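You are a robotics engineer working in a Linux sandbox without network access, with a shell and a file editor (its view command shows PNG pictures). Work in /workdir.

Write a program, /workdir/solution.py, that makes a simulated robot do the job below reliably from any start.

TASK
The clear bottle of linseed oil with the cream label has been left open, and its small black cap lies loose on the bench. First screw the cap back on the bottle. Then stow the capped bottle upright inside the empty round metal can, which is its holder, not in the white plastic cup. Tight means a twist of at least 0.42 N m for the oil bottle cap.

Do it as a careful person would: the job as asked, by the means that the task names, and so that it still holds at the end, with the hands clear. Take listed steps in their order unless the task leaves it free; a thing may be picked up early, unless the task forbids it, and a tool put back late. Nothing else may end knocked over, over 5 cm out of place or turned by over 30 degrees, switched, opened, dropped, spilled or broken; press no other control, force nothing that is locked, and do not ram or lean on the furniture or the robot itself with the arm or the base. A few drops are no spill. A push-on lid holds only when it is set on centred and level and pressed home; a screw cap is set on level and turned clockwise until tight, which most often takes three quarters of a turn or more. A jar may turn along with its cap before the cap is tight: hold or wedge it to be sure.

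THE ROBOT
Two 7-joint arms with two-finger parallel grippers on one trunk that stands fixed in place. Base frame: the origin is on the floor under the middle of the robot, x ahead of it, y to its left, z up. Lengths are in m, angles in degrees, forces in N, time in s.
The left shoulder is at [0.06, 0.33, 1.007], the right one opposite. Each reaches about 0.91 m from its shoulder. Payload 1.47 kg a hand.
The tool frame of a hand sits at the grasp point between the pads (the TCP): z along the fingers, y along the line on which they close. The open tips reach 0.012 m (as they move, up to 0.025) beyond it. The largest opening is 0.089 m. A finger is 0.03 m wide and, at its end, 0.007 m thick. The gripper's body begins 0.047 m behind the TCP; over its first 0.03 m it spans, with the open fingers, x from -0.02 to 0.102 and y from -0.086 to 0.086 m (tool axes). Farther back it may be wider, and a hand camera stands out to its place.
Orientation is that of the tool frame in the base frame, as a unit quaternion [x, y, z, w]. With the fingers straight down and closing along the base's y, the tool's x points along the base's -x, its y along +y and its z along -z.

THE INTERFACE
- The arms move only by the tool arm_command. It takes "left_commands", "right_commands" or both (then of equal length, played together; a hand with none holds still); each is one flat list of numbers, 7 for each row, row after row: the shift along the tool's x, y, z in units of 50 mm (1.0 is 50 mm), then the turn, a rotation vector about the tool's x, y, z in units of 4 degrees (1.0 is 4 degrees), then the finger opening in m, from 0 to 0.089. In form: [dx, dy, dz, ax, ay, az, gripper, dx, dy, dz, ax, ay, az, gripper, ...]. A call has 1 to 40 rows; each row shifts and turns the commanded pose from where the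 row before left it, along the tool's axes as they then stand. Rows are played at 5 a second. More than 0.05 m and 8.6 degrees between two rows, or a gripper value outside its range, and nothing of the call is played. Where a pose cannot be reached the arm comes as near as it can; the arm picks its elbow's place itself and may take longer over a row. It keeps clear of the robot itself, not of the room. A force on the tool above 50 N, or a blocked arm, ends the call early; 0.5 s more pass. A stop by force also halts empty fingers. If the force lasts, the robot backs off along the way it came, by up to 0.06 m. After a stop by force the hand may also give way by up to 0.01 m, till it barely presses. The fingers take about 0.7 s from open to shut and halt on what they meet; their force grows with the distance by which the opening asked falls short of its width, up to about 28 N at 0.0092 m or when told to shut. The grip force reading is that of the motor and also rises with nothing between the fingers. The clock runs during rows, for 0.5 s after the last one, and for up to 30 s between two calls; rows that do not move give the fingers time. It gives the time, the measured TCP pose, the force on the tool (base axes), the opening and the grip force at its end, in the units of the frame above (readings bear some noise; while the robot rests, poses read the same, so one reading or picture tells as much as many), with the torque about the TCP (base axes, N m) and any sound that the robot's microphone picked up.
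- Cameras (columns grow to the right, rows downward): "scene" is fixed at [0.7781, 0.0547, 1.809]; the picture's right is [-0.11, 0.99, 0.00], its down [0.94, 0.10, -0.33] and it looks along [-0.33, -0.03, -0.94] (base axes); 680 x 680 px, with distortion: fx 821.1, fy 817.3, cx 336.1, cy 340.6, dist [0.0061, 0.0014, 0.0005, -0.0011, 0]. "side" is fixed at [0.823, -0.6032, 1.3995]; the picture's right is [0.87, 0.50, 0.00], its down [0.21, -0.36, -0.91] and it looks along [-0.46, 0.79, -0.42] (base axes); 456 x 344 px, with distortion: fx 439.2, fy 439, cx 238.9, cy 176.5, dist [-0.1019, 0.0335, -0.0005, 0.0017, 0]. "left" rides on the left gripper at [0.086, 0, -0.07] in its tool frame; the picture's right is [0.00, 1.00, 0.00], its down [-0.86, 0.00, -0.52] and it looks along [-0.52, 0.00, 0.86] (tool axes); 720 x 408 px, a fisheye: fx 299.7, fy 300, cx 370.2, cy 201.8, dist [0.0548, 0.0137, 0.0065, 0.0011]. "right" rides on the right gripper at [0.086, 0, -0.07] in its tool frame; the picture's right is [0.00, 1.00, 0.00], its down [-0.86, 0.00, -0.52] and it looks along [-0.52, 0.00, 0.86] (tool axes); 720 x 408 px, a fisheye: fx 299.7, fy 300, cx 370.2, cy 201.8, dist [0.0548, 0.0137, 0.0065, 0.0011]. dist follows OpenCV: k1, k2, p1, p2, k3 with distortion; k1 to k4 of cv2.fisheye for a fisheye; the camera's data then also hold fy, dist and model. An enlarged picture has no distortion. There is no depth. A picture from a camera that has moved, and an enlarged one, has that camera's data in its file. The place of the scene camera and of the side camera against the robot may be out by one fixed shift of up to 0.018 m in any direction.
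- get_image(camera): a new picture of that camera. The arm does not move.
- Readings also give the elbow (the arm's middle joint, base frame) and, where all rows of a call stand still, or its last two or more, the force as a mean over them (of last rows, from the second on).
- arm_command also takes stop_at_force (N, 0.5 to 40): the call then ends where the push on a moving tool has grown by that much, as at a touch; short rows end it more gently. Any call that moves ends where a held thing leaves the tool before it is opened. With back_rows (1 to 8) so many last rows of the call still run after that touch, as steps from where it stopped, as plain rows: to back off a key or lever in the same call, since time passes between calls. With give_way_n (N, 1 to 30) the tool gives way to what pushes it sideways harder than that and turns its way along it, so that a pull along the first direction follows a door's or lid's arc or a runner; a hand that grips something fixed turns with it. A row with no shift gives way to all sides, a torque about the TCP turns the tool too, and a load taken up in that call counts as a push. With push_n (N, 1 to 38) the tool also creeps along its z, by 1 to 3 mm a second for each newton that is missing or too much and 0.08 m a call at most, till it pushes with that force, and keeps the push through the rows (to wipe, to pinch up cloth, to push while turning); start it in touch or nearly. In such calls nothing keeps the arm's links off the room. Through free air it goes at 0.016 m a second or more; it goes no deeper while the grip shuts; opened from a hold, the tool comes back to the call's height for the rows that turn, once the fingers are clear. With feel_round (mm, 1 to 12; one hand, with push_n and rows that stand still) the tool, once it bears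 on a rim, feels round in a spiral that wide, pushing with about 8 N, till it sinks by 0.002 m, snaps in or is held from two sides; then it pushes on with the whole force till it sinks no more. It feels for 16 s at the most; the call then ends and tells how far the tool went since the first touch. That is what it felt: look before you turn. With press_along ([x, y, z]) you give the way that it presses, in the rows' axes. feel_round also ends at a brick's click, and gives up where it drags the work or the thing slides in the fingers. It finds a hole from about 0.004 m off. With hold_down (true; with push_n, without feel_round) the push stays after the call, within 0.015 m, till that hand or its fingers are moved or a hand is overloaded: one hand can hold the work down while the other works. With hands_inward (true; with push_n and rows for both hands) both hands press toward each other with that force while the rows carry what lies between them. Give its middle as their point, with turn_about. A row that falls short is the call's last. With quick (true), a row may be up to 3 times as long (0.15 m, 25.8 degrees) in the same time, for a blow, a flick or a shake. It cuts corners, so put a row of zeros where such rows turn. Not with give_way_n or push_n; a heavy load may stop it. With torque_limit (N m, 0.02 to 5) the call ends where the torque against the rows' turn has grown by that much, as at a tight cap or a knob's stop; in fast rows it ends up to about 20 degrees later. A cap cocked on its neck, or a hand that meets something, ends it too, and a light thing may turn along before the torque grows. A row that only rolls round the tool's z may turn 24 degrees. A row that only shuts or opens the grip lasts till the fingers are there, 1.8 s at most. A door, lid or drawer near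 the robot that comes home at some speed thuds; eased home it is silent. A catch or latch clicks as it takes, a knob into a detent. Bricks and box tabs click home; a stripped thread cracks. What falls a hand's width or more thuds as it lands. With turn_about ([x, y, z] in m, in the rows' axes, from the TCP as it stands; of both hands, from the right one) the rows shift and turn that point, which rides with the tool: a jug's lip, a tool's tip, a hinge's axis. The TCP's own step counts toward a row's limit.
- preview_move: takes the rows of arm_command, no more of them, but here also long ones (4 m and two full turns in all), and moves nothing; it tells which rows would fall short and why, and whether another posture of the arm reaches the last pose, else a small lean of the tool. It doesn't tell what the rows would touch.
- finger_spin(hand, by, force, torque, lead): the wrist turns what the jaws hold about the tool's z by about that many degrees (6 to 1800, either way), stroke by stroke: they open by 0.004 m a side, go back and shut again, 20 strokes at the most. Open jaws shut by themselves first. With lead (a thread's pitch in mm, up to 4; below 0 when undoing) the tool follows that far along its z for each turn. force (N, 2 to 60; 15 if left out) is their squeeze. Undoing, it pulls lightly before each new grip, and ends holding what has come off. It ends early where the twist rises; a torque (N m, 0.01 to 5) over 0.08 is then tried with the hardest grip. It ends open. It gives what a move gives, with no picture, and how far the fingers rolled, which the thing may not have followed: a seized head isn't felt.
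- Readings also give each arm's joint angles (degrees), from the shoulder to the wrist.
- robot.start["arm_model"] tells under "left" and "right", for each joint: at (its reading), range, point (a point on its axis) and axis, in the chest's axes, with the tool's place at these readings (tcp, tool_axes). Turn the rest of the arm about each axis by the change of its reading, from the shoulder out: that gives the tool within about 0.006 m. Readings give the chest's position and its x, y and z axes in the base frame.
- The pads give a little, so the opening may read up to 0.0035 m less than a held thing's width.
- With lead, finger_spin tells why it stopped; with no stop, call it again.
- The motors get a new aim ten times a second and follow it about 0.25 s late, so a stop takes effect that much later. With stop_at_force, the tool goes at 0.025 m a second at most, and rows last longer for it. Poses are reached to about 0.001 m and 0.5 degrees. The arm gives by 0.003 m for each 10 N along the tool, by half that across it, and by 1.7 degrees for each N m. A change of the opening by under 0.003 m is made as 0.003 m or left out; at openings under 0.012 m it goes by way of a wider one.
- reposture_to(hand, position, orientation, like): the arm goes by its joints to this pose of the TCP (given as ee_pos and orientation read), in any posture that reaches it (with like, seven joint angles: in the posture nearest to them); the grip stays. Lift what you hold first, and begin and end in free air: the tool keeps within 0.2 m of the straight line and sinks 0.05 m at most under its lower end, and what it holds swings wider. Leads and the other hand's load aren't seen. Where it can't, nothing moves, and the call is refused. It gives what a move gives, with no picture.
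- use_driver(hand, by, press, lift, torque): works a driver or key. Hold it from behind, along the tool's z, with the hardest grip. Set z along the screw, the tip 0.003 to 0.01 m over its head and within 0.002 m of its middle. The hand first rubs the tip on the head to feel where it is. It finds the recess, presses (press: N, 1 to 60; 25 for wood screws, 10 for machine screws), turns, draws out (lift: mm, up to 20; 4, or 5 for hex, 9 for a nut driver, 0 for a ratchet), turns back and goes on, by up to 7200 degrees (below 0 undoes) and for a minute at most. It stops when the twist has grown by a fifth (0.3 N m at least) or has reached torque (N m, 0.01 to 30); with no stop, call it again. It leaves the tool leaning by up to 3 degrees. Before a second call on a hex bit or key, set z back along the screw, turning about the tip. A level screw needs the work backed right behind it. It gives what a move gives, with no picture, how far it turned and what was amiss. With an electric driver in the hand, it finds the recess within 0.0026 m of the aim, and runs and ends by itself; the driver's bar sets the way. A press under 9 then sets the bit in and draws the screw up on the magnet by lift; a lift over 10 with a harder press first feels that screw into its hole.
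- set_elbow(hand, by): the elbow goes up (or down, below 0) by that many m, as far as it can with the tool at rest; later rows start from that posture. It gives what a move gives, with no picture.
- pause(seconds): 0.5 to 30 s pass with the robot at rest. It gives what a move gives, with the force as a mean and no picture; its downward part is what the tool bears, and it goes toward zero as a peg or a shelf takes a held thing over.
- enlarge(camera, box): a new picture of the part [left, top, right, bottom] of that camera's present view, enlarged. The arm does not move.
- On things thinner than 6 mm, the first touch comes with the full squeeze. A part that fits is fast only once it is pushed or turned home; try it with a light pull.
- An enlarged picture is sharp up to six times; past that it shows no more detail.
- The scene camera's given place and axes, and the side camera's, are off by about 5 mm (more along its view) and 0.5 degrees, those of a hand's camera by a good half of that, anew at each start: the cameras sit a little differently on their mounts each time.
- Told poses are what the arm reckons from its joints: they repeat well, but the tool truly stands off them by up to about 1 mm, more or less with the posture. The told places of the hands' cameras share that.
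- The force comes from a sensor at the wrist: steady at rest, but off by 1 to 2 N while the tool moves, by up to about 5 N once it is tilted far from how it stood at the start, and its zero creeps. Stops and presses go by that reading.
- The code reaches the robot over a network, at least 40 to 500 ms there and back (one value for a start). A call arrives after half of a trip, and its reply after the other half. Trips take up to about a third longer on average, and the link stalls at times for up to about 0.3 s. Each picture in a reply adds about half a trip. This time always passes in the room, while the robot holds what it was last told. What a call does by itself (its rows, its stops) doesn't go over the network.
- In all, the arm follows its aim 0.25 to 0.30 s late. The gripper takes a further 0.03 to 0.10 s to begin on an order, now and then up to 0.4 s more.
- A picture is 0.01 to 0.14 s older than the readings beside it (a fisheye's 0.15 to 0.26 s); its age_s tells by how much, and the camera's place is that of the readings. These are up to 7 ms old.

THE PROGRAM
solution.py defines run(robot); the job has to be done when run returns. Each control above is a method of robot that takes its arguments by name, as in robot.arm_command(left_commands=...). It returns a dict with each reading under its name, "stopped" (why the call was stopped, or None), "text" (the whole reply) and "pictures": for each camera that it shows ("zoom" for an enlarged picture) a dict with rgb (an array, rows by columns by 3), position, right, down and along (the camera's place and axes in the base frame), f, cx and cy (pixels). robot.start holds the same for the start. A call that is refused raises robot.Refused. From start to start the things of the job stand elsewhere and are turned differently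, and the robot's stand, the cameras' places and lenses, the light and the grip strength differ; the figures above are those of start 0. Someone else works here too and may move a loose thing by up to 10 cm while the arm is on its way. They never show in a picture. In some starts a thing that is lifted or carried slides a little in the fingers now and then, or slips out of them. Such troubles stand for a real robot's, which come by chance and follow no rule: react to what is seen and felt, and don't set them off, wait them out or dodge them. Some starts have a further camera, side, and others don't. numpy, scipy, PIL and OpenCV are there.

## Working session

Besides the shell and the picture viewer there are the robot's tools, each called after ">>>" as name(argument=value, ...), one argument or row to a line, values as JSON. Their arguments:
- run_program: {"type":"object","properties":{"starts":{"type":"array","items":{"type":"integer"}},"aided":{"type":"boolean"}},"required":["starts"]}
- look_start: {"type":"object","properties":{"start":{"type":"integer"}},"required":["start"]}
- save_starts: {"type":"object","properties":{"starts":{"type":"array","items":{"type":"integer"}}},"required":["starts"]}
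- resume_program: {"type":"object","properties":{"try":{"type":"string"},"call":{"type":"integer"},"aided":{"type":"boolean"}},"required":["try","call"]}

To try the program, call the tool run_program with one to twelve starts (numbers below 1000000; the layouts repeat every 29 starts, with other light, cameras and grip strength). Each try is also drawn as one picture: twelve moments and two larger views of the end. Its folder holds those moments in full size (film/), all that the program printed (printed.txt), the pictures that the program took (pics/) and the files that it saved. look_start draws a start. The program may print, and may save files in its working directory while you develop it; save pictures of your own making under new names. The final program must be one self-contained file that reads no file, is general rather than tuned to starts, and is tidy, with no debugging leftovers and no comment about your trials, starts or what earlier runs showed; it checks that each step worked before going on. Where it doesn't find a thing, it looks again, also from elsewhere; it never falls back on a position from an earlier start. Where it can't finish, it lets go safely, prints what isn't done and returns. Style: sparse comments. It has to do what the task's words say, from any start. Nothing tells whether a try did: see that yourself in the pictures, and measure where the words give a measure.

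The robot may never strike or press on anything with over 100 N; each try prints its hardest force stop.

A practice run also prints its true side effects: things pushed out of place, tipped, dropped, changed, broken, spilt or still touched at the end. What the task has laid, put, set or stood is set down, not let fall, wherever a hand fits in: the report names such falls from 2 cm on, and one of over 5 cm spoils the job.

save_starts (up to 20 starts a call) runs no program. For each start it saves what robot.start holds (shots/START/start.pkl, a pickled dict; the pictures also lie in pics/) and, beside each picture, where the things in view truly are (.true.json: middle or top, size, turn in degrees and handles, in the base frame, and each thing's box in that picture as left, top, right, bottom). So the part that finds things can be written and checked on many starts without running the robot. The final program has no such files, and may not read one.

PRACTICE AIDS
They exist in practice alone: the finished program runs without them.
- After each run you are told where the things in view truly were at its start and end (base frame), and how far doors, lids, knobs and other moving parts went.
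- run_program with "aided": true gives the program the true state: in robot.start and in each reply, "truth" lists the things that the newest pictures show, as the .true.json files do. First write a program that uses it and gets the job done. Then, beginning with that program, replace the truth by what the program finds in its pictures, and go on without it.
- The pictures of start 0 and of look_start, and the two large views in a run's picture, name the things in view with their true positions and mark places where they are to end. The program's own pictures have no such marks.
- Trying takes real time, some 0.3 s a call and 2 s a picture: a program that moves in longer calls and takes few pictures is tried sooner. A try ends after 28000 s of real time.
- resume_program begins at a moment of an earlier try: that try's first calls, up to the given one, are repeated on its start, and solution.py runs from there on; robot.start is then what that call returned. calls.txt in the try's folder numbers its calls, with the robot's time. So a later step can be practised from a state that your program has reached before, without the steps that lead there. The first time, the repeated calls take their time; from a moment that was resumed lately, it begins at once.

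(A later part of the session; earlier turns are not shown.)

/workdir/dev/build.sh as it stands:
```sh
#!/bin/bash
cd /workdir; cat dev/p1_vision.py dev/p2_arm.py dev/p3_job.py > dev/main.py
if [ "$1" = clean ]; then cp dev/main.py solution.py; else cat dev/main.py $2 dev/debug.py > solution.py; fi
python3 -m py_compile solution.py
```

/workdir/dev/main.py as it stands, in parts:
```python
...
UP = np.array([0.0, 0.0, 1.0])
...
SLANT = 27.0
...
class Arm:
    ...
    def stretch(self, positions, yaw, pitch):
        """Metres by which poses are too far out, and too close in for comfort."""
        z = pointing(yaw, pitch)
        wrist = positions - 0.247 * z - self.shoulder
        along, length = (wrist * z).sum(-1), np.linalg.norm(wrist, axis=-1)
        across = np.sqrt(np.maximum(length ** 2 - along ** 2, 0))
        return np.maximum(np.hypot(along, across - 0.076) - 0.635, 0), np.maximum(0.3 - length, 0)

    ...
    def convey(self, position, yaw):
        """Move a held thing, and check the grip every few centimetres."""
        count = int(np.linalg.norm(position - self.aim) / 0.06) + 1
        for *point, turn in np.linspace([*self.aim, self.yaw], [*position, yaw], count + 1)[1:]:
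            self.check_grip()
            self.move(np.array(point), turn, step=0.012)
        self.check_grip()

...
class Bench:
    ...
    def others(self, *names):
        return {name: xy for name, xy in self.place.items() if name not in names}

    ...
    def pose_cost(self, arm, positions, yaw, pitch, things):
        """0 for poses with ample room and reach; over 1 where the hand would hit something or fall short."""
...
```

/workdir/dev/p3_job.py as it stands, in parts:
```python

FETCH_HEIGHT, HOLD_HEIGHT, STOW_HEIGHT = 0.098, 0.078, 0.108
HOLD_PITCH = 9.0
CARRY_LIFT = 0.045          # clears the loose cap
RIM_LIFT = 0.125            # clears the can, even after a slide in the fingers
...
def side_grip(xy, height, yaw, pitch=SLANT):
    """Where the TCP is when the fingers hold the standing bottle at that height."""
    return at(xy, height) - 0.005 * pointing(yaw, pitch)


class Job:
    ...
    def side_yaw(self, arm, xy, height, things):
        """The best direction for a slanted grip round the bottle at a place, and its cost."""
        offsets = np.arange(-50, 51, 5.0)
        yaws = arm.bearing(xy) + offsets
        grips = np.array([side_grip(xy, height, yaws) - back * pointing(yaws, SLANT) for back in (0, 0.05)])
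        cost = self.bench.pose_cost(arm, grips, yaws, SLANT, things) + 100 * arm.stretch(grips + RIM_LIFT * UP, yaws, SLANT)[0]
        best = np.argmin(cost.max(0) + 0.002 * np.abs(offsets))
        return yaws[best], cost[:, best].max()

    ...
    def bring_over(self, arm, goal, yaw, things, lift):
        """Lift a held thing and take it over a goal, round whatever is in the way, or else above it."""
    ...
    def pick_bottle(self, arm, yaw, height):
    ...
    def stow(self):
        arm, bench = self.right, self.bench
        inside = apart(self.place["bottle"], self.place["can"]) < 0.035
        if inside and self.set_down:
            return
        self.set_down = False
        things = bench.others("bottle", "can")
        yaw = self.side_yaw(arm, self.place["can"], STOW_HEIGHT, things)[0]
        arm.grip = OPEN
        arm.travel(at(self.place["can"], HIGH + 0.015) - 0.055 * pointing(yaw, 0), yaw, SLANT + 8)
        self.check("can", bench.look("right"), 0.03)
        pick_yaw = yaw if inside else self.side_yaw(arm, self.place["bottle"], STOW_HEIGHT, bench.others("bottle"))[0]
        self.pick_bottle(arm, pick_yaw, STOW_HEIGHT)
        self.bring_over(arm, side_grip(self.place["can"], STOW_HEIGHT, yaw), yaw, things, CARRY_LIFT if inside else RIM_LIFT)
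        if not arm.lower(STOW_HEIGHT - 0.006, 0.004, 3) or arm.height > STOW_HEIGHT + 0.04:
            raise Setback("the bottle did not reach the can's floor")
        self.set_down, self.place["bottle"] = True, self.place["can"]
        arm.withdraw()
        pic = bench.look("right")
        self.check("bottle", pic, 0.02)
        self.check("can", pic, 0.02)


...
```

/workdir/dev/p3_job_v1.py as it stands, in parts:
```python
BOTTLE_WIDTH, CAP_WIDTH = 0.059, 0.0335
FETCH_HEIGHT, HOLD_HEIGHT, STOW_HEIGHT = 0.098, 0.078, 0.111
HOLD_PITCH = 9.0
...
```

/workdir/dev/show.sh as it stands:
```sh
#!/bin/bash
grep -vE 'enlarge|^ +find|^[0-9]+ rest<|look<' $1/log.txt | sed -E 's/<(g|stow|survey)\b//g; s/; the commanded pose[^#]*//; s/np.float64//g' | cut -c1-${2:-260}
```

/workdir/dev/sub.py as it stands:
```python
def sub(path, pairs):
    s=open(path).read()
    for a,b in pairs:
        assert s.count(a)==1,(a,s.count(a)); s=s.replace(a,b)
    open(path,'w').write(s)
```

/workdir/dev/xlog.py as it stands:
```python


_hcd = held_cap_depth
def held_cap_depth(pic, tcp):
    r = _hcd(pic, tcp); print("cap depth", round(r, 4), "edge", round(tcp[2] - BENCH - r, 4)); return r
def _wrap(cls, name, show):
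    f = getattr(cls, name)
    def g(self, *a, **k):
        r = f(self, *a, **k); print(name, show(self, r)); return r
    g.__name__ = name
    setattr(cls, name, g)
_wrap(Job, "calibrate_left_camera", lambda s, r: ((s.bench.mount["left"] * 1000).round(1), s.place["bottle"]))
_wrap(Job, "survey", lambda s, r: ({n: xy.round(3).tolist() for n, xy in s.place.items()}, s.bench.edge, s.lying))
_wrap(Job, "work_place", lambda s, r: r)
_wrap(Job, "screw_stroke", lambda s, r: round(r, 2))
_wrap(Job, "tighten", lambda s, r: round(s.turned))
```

>>> run_program(
  starts=[4,5,6,13,20,21,25,28,119,236,303,324],
  aided=true,
)

```text
start 4: the program ran to its end; ended at 302 s after 199 calls; force stops 0; side effects: none; picture: runs/051_start4/film.png
truly, at the start (base frame, m): linseed oil bottle middle [0.776, 0.147, 0.964], turned 5.0 degrees; quench can middle [0.522, -0.245, 0.925], turned 112.0 degrees; vice jaw middle [0.483, 0.62, 0.95], slid to -0.0 (shut 0.0, open 0.08); vice screw bar middle [0.408, 0.62, 0.926], turned to 0.0 degrees (shut 0.0, open 200.0); mixing cup middle [0.68, -0.05, 0.918], turned 180.0 degrees
truly, at the end (base frame, m): linseed oil bottle middle [0.53, -0.239, 0.968], turned -69.0 degrees; quench can middle [0.54, -0.242, 0.925], turned 113.0 degrees; oil bottle cap middle [0.53, -0.239, 1.048], turned -103.0 degrees; vice jaw middle [0.483, 0.62, 0.95], slid to -0.0 (shut 0.0, open 0.08); vice screw bar middle [0.408, 0.62, 0.926], turned to 0.0 degrees (shut 0.0, open 200.0); cordless drill middle [0.772, -0.496, 0.991], turned -120.0 degrees
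truly, parts that move: vice jaw slides from 0 (shut) to 80 (open) mm: -0 at the start, -0 to -0 on the way, -0 at the end; vice screw bar turns from 0 (shut) to 200 (open) degrees: 0 at the start, 0 to 0 on the way, 0 at the end; left side bench drawer slides from 0 (shut) to 385 (open) mm: 0 at the start, 0 to 0 on the way, 0 at the end
Setback: stopped in row 7 (right hand): the held thing left the tool; the commanded pose is now the measured one
Setback: the bottle did not reach the can's floor
Setback: stopped in row 4 (right hand): the held thing left the tool; the commanded pose is now the measured one
Done: the cap is tight and the bottle stands in the can.

start 5: the program ran to its end; ended at 174 s after 124 calls; force stops 0; side effects: none; picture: runs/051_start5/film.png
truly, at the start (base frame, m): linseed oil bottle middle [0.677, 0.184, 0.964], turned 100.0 degrees; quench can middle [0.498, -0.286, 0.925], turned 28.0 degrees; vice jaw middle [0.433, 0.62, 0.95], slid to -0.0 (shut 0.0, open 0.08); vice screw bar middle [0.358, 0.62, 0.926], turned to 0.0 degrees (shut 0.0, open 200.0); mixing cup middle [0.63, -0.05, 0.918], turned 180.0 degrees
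truly, at the end (base frame, m): linseed oil bottle middle [0.499, -0.288, 0.968], turned 10.0 degrees; quench can middle [0.498, -0.286, 0.925], turned 28.0 degrees; oil bottle cap middle [0.499, -0.288, 1.048], turned -129.0 degrees; vice jaw middle [0.433, 0.62, 0.95], slid to -0.0 (shut 0.0, open 0.08); cordless drill middle [0.722, -0.496, 0.991], turned -120.0 degrees; vice screw bar middle [0.358, 0.62, 0.926], turned to 0.0 degrees (shut 0.0, open 200.0)
truly, parts that move: vice jaw slides from 0 (shut) to 80 (open) mm: -0 at the start, -0 to -0 on the way, -0 at the end; vice screw bar turns from 0 (shut) to 200 (open) degrees: 0 at the start, 0 to 0 on the way, 0 at the end
Done: the cap is tight and the bottle stands in the can.

start 6: the program ran to its end; ended at 188 s after 119 calls; force stops 0; side effects: none; picture: runs/051_start6/film.png
truly, at the start (base frame, m): linseed oil bottle middle [0.61, 0.112, 0.964], turned -13.0 degrees; quench can middle [0.512, -0.332, 0.925], turned 31.0 degrees; oil bottle cap middle [0.55, 0.2, 0.888], turned -180.0 degrees
truly, at the end (base frame, m): linseed oil bottle middle [0.512, -0.334, 0.968], turned -112.0 degrees; quench can middle [0.512, -0.332, 0.925], turned 31.0 degrees; oil bottle cap middle [0.512, -0.334, 1.048], turned -148.0 degrees; vice jaw middle [0.433, 0.62, 0.95], slid to -0.0 (shut 0.0, open 0.08); cordless drill middle [0.722, -0.496, 0.991], turned -120.0 degrees; vice screw bar middle [0.358, 0.62, 0.926], turned to 0.0 degrees (shut 0.0, open 200.0)
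truly, parts that move: vice jaw slides from 0 (shut) to 80 (open) mm: -0 at the start, -0 to -0 on the way, -0 at the end; vice screw bar turns from 0 (shut) to 200 (open) degrees: 0 at the start, 0 to 0 on the way, 0 at the end; left side bench drawer slides from 0 (shut) to 385 (open) mm: 0 at the start, 0 to 0 on the way, 0 at the end
Done: the cap is tight and the bottle stands in the can.

start 13: the program ran to its end; ended at 348 s after 199 calls; force stops 0; side effects: none; picture: runs/051_start13/film.png
truly, at the start (base frame, m): linseed oil bottle middle [0.743, 0.102, 0.964], turned 68.0 degrees; quench can middle [0.599, -0.411, 0.925], turned -15.0 degrees; oil bottle cap middle [0.6, 0.2, 0.888], turned 180.0 degrees
truly, at the end (base frame, m): linseed oil bottle middle [0.599, -0.413, 0.968], turned 21.0 degrees; quench can middle [0.599, -0.411, 0.925], turned -15.0 degrees; oil bottle cap middle [0.599, -0.413, 1.048], turned -74.0 degrees; vice jaw middle [0.483, 0.62, 0.95], slid to -0.0 (shut 0.0, open 0.08); vice screw bar middle [0.408, 0.62, 0.926], turned to 0.0 degrees (shut 0.0, open 200.0); cordless drill middle [0.772, -0.496, 0.991], turned -120.0 degrees
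truly, parts that move: vice jaw slides from 0 (shut) to 80 (open) mm: -0 at the start, -0 to -0 on the way, -0 at the end; vice screw bar turns from 0 (shut) to 200 (open) degrees: 0 at the start, 0 to 0 on the way, 0 at the end; left side bench drawer slides from 0 (shut) to 385 (open) mm: 0 at the start, 0 to 0 on the way, 0 at the end
Setback: stopped in row 6 (right hand): the held thing left the tool; the commanded pose is now the measured one
Setback: stopped in row 8 (right hand): the held thing left the tool; the commanded pose is now the measured one
Setback: the bottle is not held as it should be
Done: the cap is tight and the bottle stands in the can.

start 20: the program ran to its end; ended at 531 s after 295 calls; force stops 0; side effects: none; picture: runs/051_start20/film.png
truly, at the start (base frame, m): linseed oil bottle middle [0.727, 0.109, 0.964], turned 20.0 degrees; quench can middle [0.483, -0.436, 0.925], turned -158.0 degrees; vice jaw middle [0.433, 0.57, 0.95], slid to -0.0 (shut 0.0, open 0.08); vice screw bar middle [0.358, 0.57, 0.926], turned to 0.0 degrees (shut 0.0, open 200.0)
truly, at the end (base frame, m): linseed oil bottle middle [0.483, -0.43, 0.968], turned -73.0 degrees; quench can middle [0.483, -0.436, 0.925], turned -158.0 degrees; oil bottle cap middle [0.483, -0.43, 1.048], turned 179.0 degrees; vice jaw middle [0.433, 0.57, 0.95], slid to -0.0 (shut 0.0, open 0.08); vice screw bar middle [0.358, 0.57, 0.926], turned to 0.0 degrees (shut 0.0, open 200.0); cordless drill middle [0.722, -0.546, 0.991], turned -120.0 degrees; mixing cup middle [0.63, -0.1, 0.918], turned -180.0 degrees
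truly, parts that move: vice jaw slides from 0 (shut) to 80 (open) mm: -0 at the start, -0 to -0 on the way, -0 at the end; vice screw bar turns from 0 (shut) to 200 (open) degrees: 0 at the start, 0 to 0 on the way, 0 at the end; left side bench drawer slides from 0 (shut) to 385 (open) mm: 0 at the start, 0 to 0 on the way, 0 at the end; right side bench drawer slides from 0 (shut) to 385 (open) mm: 0 at the start, 0 to 0 on the way, 0 at the end
Setback: stopped in row 3 (left hand): the held thing left the tool; the commanded pose is now the measured one
Setback: the cap has slid in the fingers
Done: the cap is tight and the bottle stands in the can.

start 21: the program ran to its end; ended at 294 s after 197 calls; force stops 0; side effects: none; picture: runs/051_start21/film.png
truly, at the start (base frame, m): linseed oil bottle middle [0.644, 0.046, 0.964], turned -36.0 degrees; quench can middle [0.713, -0.231, 0.925], turned 76.0 degrees
truly, at the end (base frame, m): linseed oil bottle middle [0.714, -0.231, 0.968], turned -36.0 degrees; quench can middle [0.715, -0.235, 0.925], turned 74.0 degrees; oil bottle cap middle [0.714, -0.231, 1.048], turned -66.0 degrees; vice jaw middle [0.433, 0.62, 0.95], slid to -0.0 (shut 0.0, open 0.08); cordless drill middle [0.722, -0.496, 0.991], turned -120.0 degrees; vice screw bar middle [0.358, 0.62, 0.926], turned to 0.0 degrees (shut 0.0, open 200.0)
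truly, parts that move: vice jaw slides from 0 (shut) to 80 (open) mm: -0 at the start, -0 to -0 on the way, -0 at the end; vice screw bar turns from 0 (shut) to 200 (open) degrees: 0 at the start, 0 to 0 on the way, 0 at the end
Setback: stopped in row 5 (right hand): the held thing left the tool; the commanded pose is now the measured one
Setback: stopped in row 7 (right hand): the held thing left the tool; the commanded pose is now the measured one
Setback: the bottle did not reach the can's floor
Done: the cap is tight and the bottle stands in the can.

start 25: the program ran to its end; ended at 251 s after 158 calls; force stops 0; side effects: none; picture: runs/051_start25/film.png
truly, at the start (base frame, m): linseed oil bottle middle [0.805, 0.114, 0.964], turned -126.0 degrees; quench can middle [0.752, -0.227, 0.925], turned 71.0 degrees; vice screw bar middle [0.408, 0.62, 0.926], turned to 0.0 degrees (shut 0.0, open 200.0); vice jaw middle [0.483, 0.62, 0.95], slid to -0.0 (shut 0.0, open 0.08)
truly, at the end (base frame, m): linseed oil bottle middle [0.751, -0.228, 0.968], turned -162.0 degrees; quench can middle [0.752, -0.227, 0.925], turned 71.0 degrees; oil bottle cap middle [0.751, -0.228, 1.048], turned -75.0 degrees; vice jaw middle [0.483, 0.62, 0.95], slid to -0.0 (shut 0.0, open 0.08); vice screw bar middle [0.408, 0.62, 0.926], turned to 0.0 degrees (shut 0.0, open 200.0); cordless drill middle [0.772, -0.496, 0.991], turned -120.0 degrees
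truly, parts that move: vice screw bar turns from 0 (shut) to 200 (open) degrees: 0 at the start, 0 to 0 on the way, 0 at the end; vice jaw slides from 0 (shut) to 80 (open) mm: -0 at the start, -0 to -0 on the way, -0 at the end; left side bench drawer slides from 0 (shut) to 385 (open) mm: 0 at the start, 0 to 0 on the way, 0 at the end
Setback: the bottle is not held as it should be
Done: the cap is tight and the bottle stands in the can.

start 28: the program ran to its end; ended at 320 s after 204 calls; force stops 0; side effects: none; picture: runs/051_start28/film.png
truly, at the start (base frame, m): linseed oil bottle middle [0.675, 0.045, 0.964], turned 43.0 degrees; quench can middle [0.704, -0.233, 0.925], turned -30.0 degrees
truly, at the end (base frame, m): linseed oil bottle middle [0.709, -0.231, 0.968], turned 24.0 degrees; quench can middle [0.704, -0.233, 0.925], turned -30.0 degrees; oil bottle cap middle [0.709, -0.231, 1.048], turned -70.0 degrees; vice jaw middle [0.483, 0.62, 0.95], slid to -0.0 (shut 0.0, open 0.08); vice screw bar middle [0.408, 0.62, 0.926], turned to 0.0 degrees (shut 0.0, open 200.0); cordless drill middle [0.772, -0.496, 0.991], turned -120.0 degrees
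truly, parts that move: vice jaw slides from 0 (shut) to 80 (open) mm: -0 at the start, -0 to -0 on the way, -0 at the end; vice screw bar turns from 0 (shut) to 200 (open) degrees: 0 at the start, 0 to 0 on the way, 0 at the end; left side bench drawer slides from 0 (shut) to 385 (open) mm: 0 at the start, 0 to 0 on the way, 0 at the end; right side bench drawer slides from 0 (shut) to 385 (open) mm: 0 at the start, 0 to 0 on the way, 0 at the end
Setback: stopped in row 6 (right hand): the held thing left the tool; the commanded pose is now the measured one
Setback: stopped in row 10 (right hand): the held thing left the tool; the commanded pose is now the measured one
Setback: stopped in row 2 (right hand): the held thing left the tool; the commanded pose is now the measured one
Done: the cap is tight and the bottle stands in the can.

start 119: the program ran to its end; ended at 215 s after 165 calls; force stops 0; side effects: none; picture: runs/051_start119/film.png
truly, at the start (base frame, m): linseed oil bottle middle [0.774, 0.171, 0.964], turned -15.0 degrees; quench can middle [0.651, -0.257, 0.925], turned -21.0 degrees; vice screw bar middle [0.358, 0.62, 0.926], turned to 0.0 degrees (shut 0.0, open 200.0); vice jaw middle [0.433, 0.62, 0.95], slid to -0.0 (shut 0.0, open 0.08); mixing cup middle [0.63, -0.05, 0.918], turned 180.0 degrees
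truly, at the end (base frame, m): linseed oil bottle middle [0.655, -0.256, 0.968], turned -68.0 degrees; quench can middle [0.651, -0.257, 0.925], turned -21.0 degrees; oil bottle cap middle [0.655, -0.256, 1.048], turned -75.0 degrees; vice jaw middle [0.433, 0.62, 0.95], slid to -0.0 (shut 0.0, open 0.08); cordless drill middle [0.722, -0.496, 0.991], turned -120.0 degrees; vice screw bar middle [0.358, 0.62, 0.926], turned to 0.0 degrees (shut 0.0, open 200.0)
truly, parts that move: vice screw bar turns from 0 (shut) to 200 (open) degrees: 0 at the start, 0 to 0 on the way, 0 at the end; vice jaw slides from 0 (shut) to 80 (open) mm: -0 at the start, -0 to -0 on the way, -0 at the end; left side bench drawer slides from 0 (shut) to 385 (open) mm: 0 at the start, 0 to 0 on the way, 0 at the end
Setback: the bottle did not come to rest on the bench
Setback: stopped in row 8 (right hand): the held thing left the tool; the commanded pose is now the measured one
Done: the cap is tight and the bottle stands in the can.

start 236: the program ran to its end; ended at 223 s after 124 calls; force stops 0; side effects: none; picture: runs/051_start236/film.png
truly, at the start (base frame, m): linseed oil bottle middle [0.776, 0.147, 0.964], turned 5.0 degrees; quench can middle [0.522, -0.245, 0.925], turned 112.0 degrees
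truly, at the end (base frame, m): linseed oil bottle middle [0.529, -0.246, 0.968], turned -71.0 degrees; quench can middle [0.522, -0.245, 0.925], turned 112.0 degrees; oil bottle cap middle [0.529, -0.246, 1.048], turned -101.0 degrees; vice jaw middle [0.483, 0.62, 0.95], slid to -0.0 (shut 0.0, open 0.08); vice screw bar middle [0.408, 0.62, 0.926], turned to 0.0 degrees (shut 0.0, open 200.0); cordless drill middle [0.772, -0.496, 0.991], turned -120.0 degrees
truly, parts that move: vice jaw slides from 0 (shut) to 80 (open) mm: -0 at the start, -0 to -0 on the way, -0 at the end; vice screw bar turns from 0 (shut) to 200 (open) degrees: 0 at the start, 0 to 0 on the way, 0 at the end; left side bench drawer slides from 0 (shut) to 385 (open) mm: 0 at the start, 0 to 0 on the way, 0 at the end; right side bench drawer slides from 0 (shut) to 385 (open) mm: 0 at the start, 0 to 0 on the way, 0 at the end
Done: the cap is tight and the bottle stands in the can.

start 303: the program ran to its end; ended at 192 s after 135 calls; force stops 0; side effects: none; picture: runs/051_start303/film.png
truly, at the start (base frame, m): linseed oil bottle middle [0.743, 0.102, 0.964], turned 68.0 degrees; quench can middle [0.599, -0.411, 0.925], turned -15.0 degrees; vice jaw middle [0.483, 0.62, 0.95], slid to -0.0 (shut 0.0, open 0.08); vice screw bar middle [0.408, 0.62, 0.926], turned to 0.0 degrees (shut 0.0, open 200.0)
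truly, at the end (base frame, m): linseed oil bottle middle [0.607, -0.415, 0.968], turned -5.0 degrees; quench can middle [0.599, -0.411, 0.925], turned -15.0 degrees; oil bottle cap middle [0.607, -0.415, 1.048], turned -92.0 degrees; vice jaw middle [0.483, 0.62, 0.95], slid to -0.0 (shut 0.0, open 0.08); vice screw bar middle [0.408, 0.62, 0.926], turned to 0.0 degrees (shut 0.0, open 200.0); cordless drill middle [0.772, -0.496, 0.991], turned -120.0 degrees
truly, parts that move: vice jaw slides from 0 (shut) to 80 (open) mm: -0 at the start, -0 to -0 on the way, -0 at the end; vice screw bar turns from 0 (shut) to 200 (open) degrees: 0 at the start, 0 to 0 on the way, 0 at the end; left side bench drawer slides from 0 (shut) to 385 (open) mm: 0 at the start, 0 to 0 on the way, 0 at the end
Done: the cap is tight and the bottle stands in the can.

start 324: the program ran to its end; ended at 228 s after 136 calls; force stops 0; side effects: none; picture: runs/051_start324/film.png
truly, at the start (base frame, m): linseed oil bottle middle [0.677, 0.184, 0.964], turned 100.0 degrees; quench can middle [0.498, -0.286, 0.925], turned 28.0 degrees; oil bottle cap middle [0.55, 0.2, 0.888], turned 180.0 degrees; mixing cup middle [0.63, -0.05, 0.918], turned 180.0 degrees
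truly, at the end (base frame, m): linseed oil bottle middle [0.497, -0.282, 0.968], turned 0.0 degrees; quench can middle [0.498, -0.286, 0.925], turned 28.0 degrees; oil bottle cap middle [0.497, -0.282, 1.048], turned -119.0 degrees; vice jaw middle [0.433, 0.62, 0.95], slid to -0.0 (shut 0.0, open 0.08); cordless drill middle [0.722, -0.496, 0.991], turned -120.0 degrees; vice screw bar middle [0.358, 0.62, 0.926], turned to 0.0 degrees (shut 0.0, open 200.0)
truly, parts that move: vice jaw slides from 0 (shut) to 80 (open) mm: -0 at the start, -0 to -0 on the way, -0 at the end; vice screw bar turns from 0 (shut) to 200 (open) degrees: 0 at the start, 0 to 0 on the way, 0 at the end
Done: the cap is tight and the bottle stands in the can.
```

```bash
cd /workdir && f(){ dev/show.sh runs/051_start$1 400 | sed -E 's/ q\[[^]]*\]//; s/stopped in row ([0-9]+) \([a-z]+ hand\)/row\1/; s/the force on the tool changed by as much as was asked/TOUCH/; s/the held thing left the tool/LEFT/; s/ #cap\[[^ ]*//' | grep -B$2 -A$3 "$4" | grep -v "^>> [^S]" | cut -c1-215; }; echo == 4; f 4 9 5 "Setback: the bottle did not"; f 4 4 4 "Setback: row4"; echo == 21;  f 21 8 5 "Setback: the bottle did not"; echo == 28; f 28 5 3 "Setback: row2"; echo == 13; f 13 4 4 "Setback: the bottle is"; echo == 20; f 20 4 3 "Setback: row3"; echo == 25; f 25 4 3 Setback
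```

```text
== 4
127 set_grip<clasp<pick_bottle  t202.0 r [0.5543,0.0476,0.9914] F[0.5,-0.1,2.3] w0.0576 g27.9 
128 move<bring_over  t205.3 r [0.5541,0.0468,1.1158] F[0.4,0.0,-2.1] w0.0576 g28.2  #bottle[0.556,0.049,1.085]^3
129 move<convey<bring_over  t207.6 r [0.5646,-0.0014,1.1158] F[0.1,0.4,-1.8] w0.0576 g27.1  #bottle[0.566,0.0,1.08]^4
130 move<convey<bring_over  t209.4 r [0.5753,-0.0505,1.1153] F[-0.1,0.1,-2.3] w0.0576 g26.9  #bottle[0.576,-0.05,1.076]^5
131 move<convey<bring_over  t211.2 r [0.5858,-0.0986,1.1155] F[0.0,0.2,-2.2] w0.0576 g28.1  #bottle[0.587,-0.098,1.077]^5
132 move<convey<bring_over  t213.1 r [0.5634,-0.1481,1.1145] F[-0.1,0.0,-2.0] w0.0576 g27.2  #bottle[0.565,-0.148,1.076]^5
133 move<convey<bring_over  t215.0 r [0.5412,-0.1959,1.1146] F[0.4,-0.5,-2.1] w0.0576 g27.2  #bottle[0.542,-0.196,1.076]^5
134 move<convey<bring_over  t216.8 r [0.5188,-0.2437,1.1153] F[0.1,0.1,-1.9] w0.0576 g27.0  #bottle[0.52,-0.244,1.077]^5
135 lower  t222.1 r [0.5203,-0.2443,1.0354] F[0.7,-0.2,1.9] w0.0464 g27.6 row23: LEFT#bottle[0.525,-0.246,0.969]^2
>> Setback: the bottle did not reach the can's floor
137 lower<clear_hand  t224.7 r [0.5202,-0.2443,1.0356] F[0.6,-0.1,1.5] w0.0461 g28.2 row2: TOUCH#bottle[0.525,-0.246,0.969]^2
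138 set_grip<let_go<withdraw<park<clear_hand  t226.3 r [0.5198,-0.2444,1.0356] F[0.1,0.2,0.1] w0.0887 g0.1  #bottle[0.528,-0.247,0.968]^0
139 move<withdraw<park<clear_hand  t227.9 r [0.4788,-0.2259,1.0577] F[0.4,0.3,-0.5] w0.0887 g0.0 
140 move<withdraw<park<clear_hand  t229.3 r [0.4791,-0.2258,1.1148] F[0.1,0.1,-0.1] w0.0887 g0.0 
141 park<clear_hand  t230.9 r [0.42,-0.3289,1.2099] F[-0.1,0.6,-0.3] w0.0887 g0.1 
156 move<reach_bottle<pick_bottle  t247.4 r [0.5271,-0.2449,0.9906] F[0.2,0.3,0.0] w0.0887 g0.0 
160 set_grip<clasp<pick_bottle  t250.1 r [0.5269,-0.2464,0.9924] F[-0.7,-1.7,4.0] w0.0656 g1.3  #bottle[0.532,-0.244,0.968]^0 #can[0.528,-0.24,0.925]^0
161 set_grip<clasp<pick_bottle  t252.1 r [0.5275,-0.2458,0.9932] F[0.9,-1.4,5.2] w0.0576 g28.5  #bottle[0.532,-0.248,0.968]^0 #can[0.53,-0.237,0.925]^0
162 move<bring_over  t255.1 r [0.5264,-0.2454,1.0369] F[0.3,0.6,0.7] w0.0464 g28.0 row4: LEFT#bottle[0.536,-0.248,0.969]^2 #can[0.53,-0.238,0.925]^0
>> Setback: row4: LEFT
164 lower<clear_hand  t257.6 r [0.5265,-0.245,1.0369] F[0.1,0.6,0.7] w0.0464 g27.3 row2: TOUCH#bottle[0.536,-0.247,0.969]^2
165 set_grip<let_go<withdraw<park<clear_hand  t259.3 r [0.5266,-0.2449,1.0368] F[0.2,0.3,0.0] w0.0887 g0.0  #bottle[0.537,-0.245,0.968]^0
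166 move<withdraw<park<clear_hand  t260.9 r [0.4857,-0.2273,1.0595] F[0.4,0.1,-0.2] w0.0887 g0.0 
167 move<withdraw<park<clear_hand  t262.3 r [0.4859,-0.2268,1.1149] F[0.2,0.2,-0.2] w0.0887 g0.1 
== 21
152 move<convey<bring_over  t236.2 r [0.5121,-0.0044,1.115] F[0.4,1.1,-2.2] w0.0577 g27.6  #bottle[0.518,-0.001,1.064]^1
153 move<convey<bring_over  t237.7 r [0.5114,-0.0497,1.115] F[0.5,1.1,-2.7] w0.0577 g28.3  #bottle[0.518,-0.046,1.063]^1
154 move<convey<bring_over  t239.4 r [0.5111,-0.0961,1.115] F[0.3,1.1,-2.4] w0.0577 g27.8  #bottle[0.517,-0.093,1.064]^1
155 move<convey<bring_over  t241.9 r [0.5599,-0.1295,1.1147] F[0.0,1.0,-2.4] w0.0577 g27.9  #bottle[0.566,-0.127,1.063]^1
156 move<convey<bring_over  t243.6 r [0.6089,-0.164,1.115] F[0.2,0.6,-2.2] w0.0577 g27.6  #bottle[0.616,-0.162,1.064]^1
157 move<convey<bring_over  t245.4 r [0.6585,-0.1987,1.115] F[0.4,0.6,-2.5] w0.0577 g28.3  #bottle[0.665,-0.197,1.064]^1
158 move<convey<bring_over  t248.1 r [0.7076,-0.2352,1.1148] F[-0.4,-1.3,-2.6] w0.0577 g27.7  #bottle[0.714,-0.233,1.064]^0
159 lower  t250.1 r [0.7078,-0.234,1.0984] F[0.4,-0.2,1.5] w0.0 g21.9 row7: LEFT#bottle[0.713,-0.227,0.968]^0
>> Setback: the bottle did not reach the can's floor
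161 set_grip<let_go<withdraw<park<clear_hand  t253.7 r [0.7079,-0.2324,1.0979] F[0.1,0.9,-0.2] w0.0889 g0.0 
162 move<withdraw<park<clear_hand  t255.4 r [0.6639,-0.2383,1.12] F[0.4,0.8,-0.2] w0.0889 g0.0 
163 move<withdraw<park<clear_hand  t256.2 r [0.6638,-0.2387,1.119] F[0.3,1.2,0.3] w0.0889 g0.0 
164 park<clear_hand  t258.4 r [0.4191,-0.3296,1.2044] F[0.5,0.6,0.0] w0.0889 g0.1 
165 park<clear_hand  t259.5 r [0.4198,-0.3301,1.2053] F[0.3,1.1,-0.2] w0.0889 g0.1 
== 28
159 set_grip<clasp<pick_bottle  t247.4 r [0.5758,0.0534,0.9899] F[0.1,0.0,0.1] w0.0582 g27.7 
160 move<bring_over  t250.3 r [0.576,0.0525,1.1151] F[0.0,0.3,-1.9] w0.0582 g27.3  #bottle[0.58,0.056,1.089]^0
161 move<convey<bring_over  t252.4 r [0.5718,0.0046,1.1168] F[0.8,0.3,-0.2] w0.0582 g27.9  #bottle[0.576,0.007,1.091]^0
162 move<convey<bring_over  t253.9 r [0.5664,-0.042,1.1159] F[-1.1,0.3,-1.8] w0.0582 g27.9  #bottle[0.571,-0.039,1.089]^0
163 move<convey<bring_over  t255.1 r [0.5653,-0.0649,1.1155] F[0.1,0.2,0.2] w0.0 g21.6 heard: thud | row2: LEFT#bottle[0.575,-0.029,0.964]^0
>> Setback: row2: LEFT
165 set_grip<let_go<withdraw<park<clear_hand  t258.0 r [0.5653,-0.0648,1.1155] F[0.0,0.3,0.1] w0.089 g0.0 
166 park<clear_hand  t261.2 r [0.4203,-0.33,1.2102] F[0.0,0.0,0.3] w0.089 g0.1 
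167 park<clear_hand  t262.8 r [0.4209,-0.3306,1.2104] F[0.1,0.3,0.2] w0.089 g0.1 
== 13
150 move<reach_bottle<pick_bottle  t259.3 r [0.5778,0.0423,0.9894] F[0.4,0.1,-1.0] w0.0884 g0.1 
154 set_grip<clasp<pick_bottle  t263.1 r [0.5788,0.0434,0.9907] F[0.5,0.0,-1.1] w0.0644 g0.1 
155 set_grip<clasp<pick_bottle  t264.5 r [0.5781,0.0428,0.9905] F[1.5,0.7,1.3] w0.0597 g28.2  #bottle[0.582,0.045,0.964]^0
156 move<bring_over  t267.6 r [0.5776,0.0426,1.1151] F[0.2,0.0,-3.4] w0.0331 g26.8  #bottle[0.579,0.044,1.036]^2
>> Setback: the bottle is not held as it should be
158 lower<clear_hand  t275.0 r [0.5765,0.0422,1.0441] F[0.6,0.4,-1.4] w0.0331 g26.7 row26: TOUCH#bottle[0.578,0.043,0.964]^1
159 set_grip<let_go<withdraw<park<clear_hand  t276.7 r [0.5765,0.0421,1.0441] F[0.4,0.2,-1.1] w0.0887 g0.2  #bottle[0.579,0.044,0.964]^0
160 move<withdraw<park<clear_hand  t278.5 r [0.5401,0.0153,1.0666] F[0.5,0.1,-1.2] w0.0887 g0.1 
161 move<withdraw<park<clear_hand  t280.6 r [0.5406,0.0158,1.1148] F[0.6,0.1,-1.2] w0.0887 g0.0 
== 20
67 set_grip<clasp<pick_cap  t109.1 l [0.5509,0.1511,0.9072] F[-0.1,-0.1,0.1] w0.0387 g0.1 
68 set_grip<clasp<pick_cap  t110.6 l [0.5509,0.1511,0.9072] F[-0.1,-0.2,0.0] w0.0335 g27.6 
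69 move<seat_cap  t112.9 l [0.5497,0.1515,1.1152] F[0.0,0.0,0.0] w0.0335 g27.8 
70 move<seat_cap  t114.3 l [0.5357,0.0805,1.115] F[-0.2,0.2,-0.1] w0.0 g22.2 heard: thud | row3: LEFT#cap[0.55,0.11,0.888]^0
>> Setback: row3: LEFT
72 set_grip<let_go<withdraw<park<clear_hand  t117.7 l [0.5358,0.0804,1.115] F[-0.1,-0.1,-0.1] w0.0888 g0.0 
73 park<clear_hand  t120.2 l [0.4187,0.3295,1.2105] F[0.0,0.2,0.0] w0.0888 g0.1 
74 park<clear_hand  t124.3 l [0.4188,0.3297,1.2113] F[-0.3,0.7,-0.1] w0.0888 g0.0 
== 25
20 move<reach_bottle<pick_bottle<move_bottle<bring_bottle  t35.4 l [0.8037,0.1161,0.9796] F[0.6,-0.3,0.9] w0.0888 g0.2 
26 set_grip<clasp<pick_bottle<move_bottle<bring_bottle  t39.9 l [0.8035,0.116,0.98] F[0.4,-0.3,0.5] w0.0648 g0.0 
27 set_grip<clasp<pick_bottle<move_bottle<bring_bottle  t41.9 l [0.8029,0.1162,0.9805] F[0.7,-1.3,0.5] w0.0583 g27.6  #bottle[0.805,0.115,0.964]^0
28 move<bring_over<carry<move_bottle<bring_bottle  t43.5 l [0.8038,0.1172,1.0275] F[0.3,1.4,4.4] w0.0524 g3.4  #bottle[0.811,0.117,0.965]^2
>> Setback: the bottle is not held as it should be
30 lower<clear_hand  t46.2 l [0.8043,0.1172,1.028] F[0.8,0.8,0.7] w0.0497 g27.5 row3: TOUCH#bottle[0.812,0.116,0.965]^2
31 set_grip<let_go<withdraw<park<clear_hand  t47.9 l [0.8038,0.1159,1.0282] F[0.0,-0.2,0.3] w0.0888 g0.1  #bottle[0.811,0.119,0.964]^0
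32 move<withdraw<park<clear_hand  t49.6 l [0.7598,0.1291,1.0502] F[0.5,-0.2,0.6] w0.0888 g0.0 
```

```bash
cd /workdir && python3 - <<'E'
import sys; sys.path.insert(0,'dev')
from sub import sub
sub('dev/p3_job.py',[
("0.098, 0.078, 0.108","0.098, 0.078, 0.111"),
("""        cost = self.bench.pose_cost(arm, grips, yaws, SLANT, things) + 100 * arm.stretch(grips + RIM_LIFT * UP, yaws, SLANT)[0]
""","""        cost = self.bench.pose_cost(arm, grips, yaws, SLANT, things)
        cost += 100 * arm.stretch(grips + RIM_LIFT * UP, yaws, SLANT)[0]
"""),
("""        pick_yaw = yaw if inside else self.side_yaw(arm, self.place["bottle"], STOW_HEIGHT, bench.others("bottle"))[0]
        self.pick_bottle(arm, pick_yaw, STOW_HEIGHT)
        self.bring_over(arm, side_grip(self.place["can"], STOW_HEIGHT, yaw), yaw, things, CARRY_LIFT if inside else RIM_LIFT)
""","""        if inside:
            self.pick_bottle(arm, yaw, STOW_HEIGHT + 0.006)
            arm.convey(arm.aim + CARRY_LIFT * UP, yaw)
        else:
            pick_yaw = self.side_yaw(arm, self.place["bottle"], STOW_HEIGHT, bench.others("bottle"))[0]
            self.pick_bottle(arm, pick_yaw, STOW_HEIGHT)
            self.bring_over(arm, side_grip(self.place["can"], STOW_HEIGHT, yaw), yaw, things, RIM_LIFT)
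"""),
])
E
dev/build.sh dbg dev/xlog.py; awk 'length>125' dev/main.py; sed -n '/def stow/,$p' dev/p3_job.py
```

```text
    def stow(self):
        arm, bench = self.right, self.bench
        inside = apart(self.place["bottle"], self.place["can"]) < 0.035
        if inside and self.set_down:
            return
        self.set_down = False
        things = bench.others("bottle", "can")
        yaw = self.side_yaw(arm, self.place["can"], STOW_HEIGHT, things)[0]
        arm.grip = OPEN
        arm.travel(at(self.place["can"], HIGH + 0.015) - 0.055 * pointing(yaw, 0), yaw, SLANT + 8)
        self.check("can", bench.look("right"), 0.03)
        if inside:
            self.pick_bottle(arm, yaw, STOW_HEIGHT + 0.006)
            arm.convey(arm.aim + CARRY_LIFT * UP, yaw)
        else:
            pick_yaw = self.side_yaw(arm, self.place["bottle"], STOW_HEIGHT, bench.others("bottle"))[0]
            self.pick_bottle(arm, pick_yaw, STOW_HEIGHT)
            self.bring_over(arm, side_grip(self.place["can"], STOW_HEIGHT, yaw), yaw, things, RIM_LIFT)
        if not arm.lower(STOW_HEIGHT - 0.006, 0.004, 3) or arm.height > STOW_HEIGHT + 0.04:
            raise Setback("the bottle did not reach the can's floor")
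        self.set_down, self.place["bottle"] = True, self.place["can"]
        arm.withdraw()
        pic = bench.look("right")
        self.check("bottle", pic, 0.02)
        self.check("can", pic, 0.02)


def run(robot):
    Job(robot).run()
```

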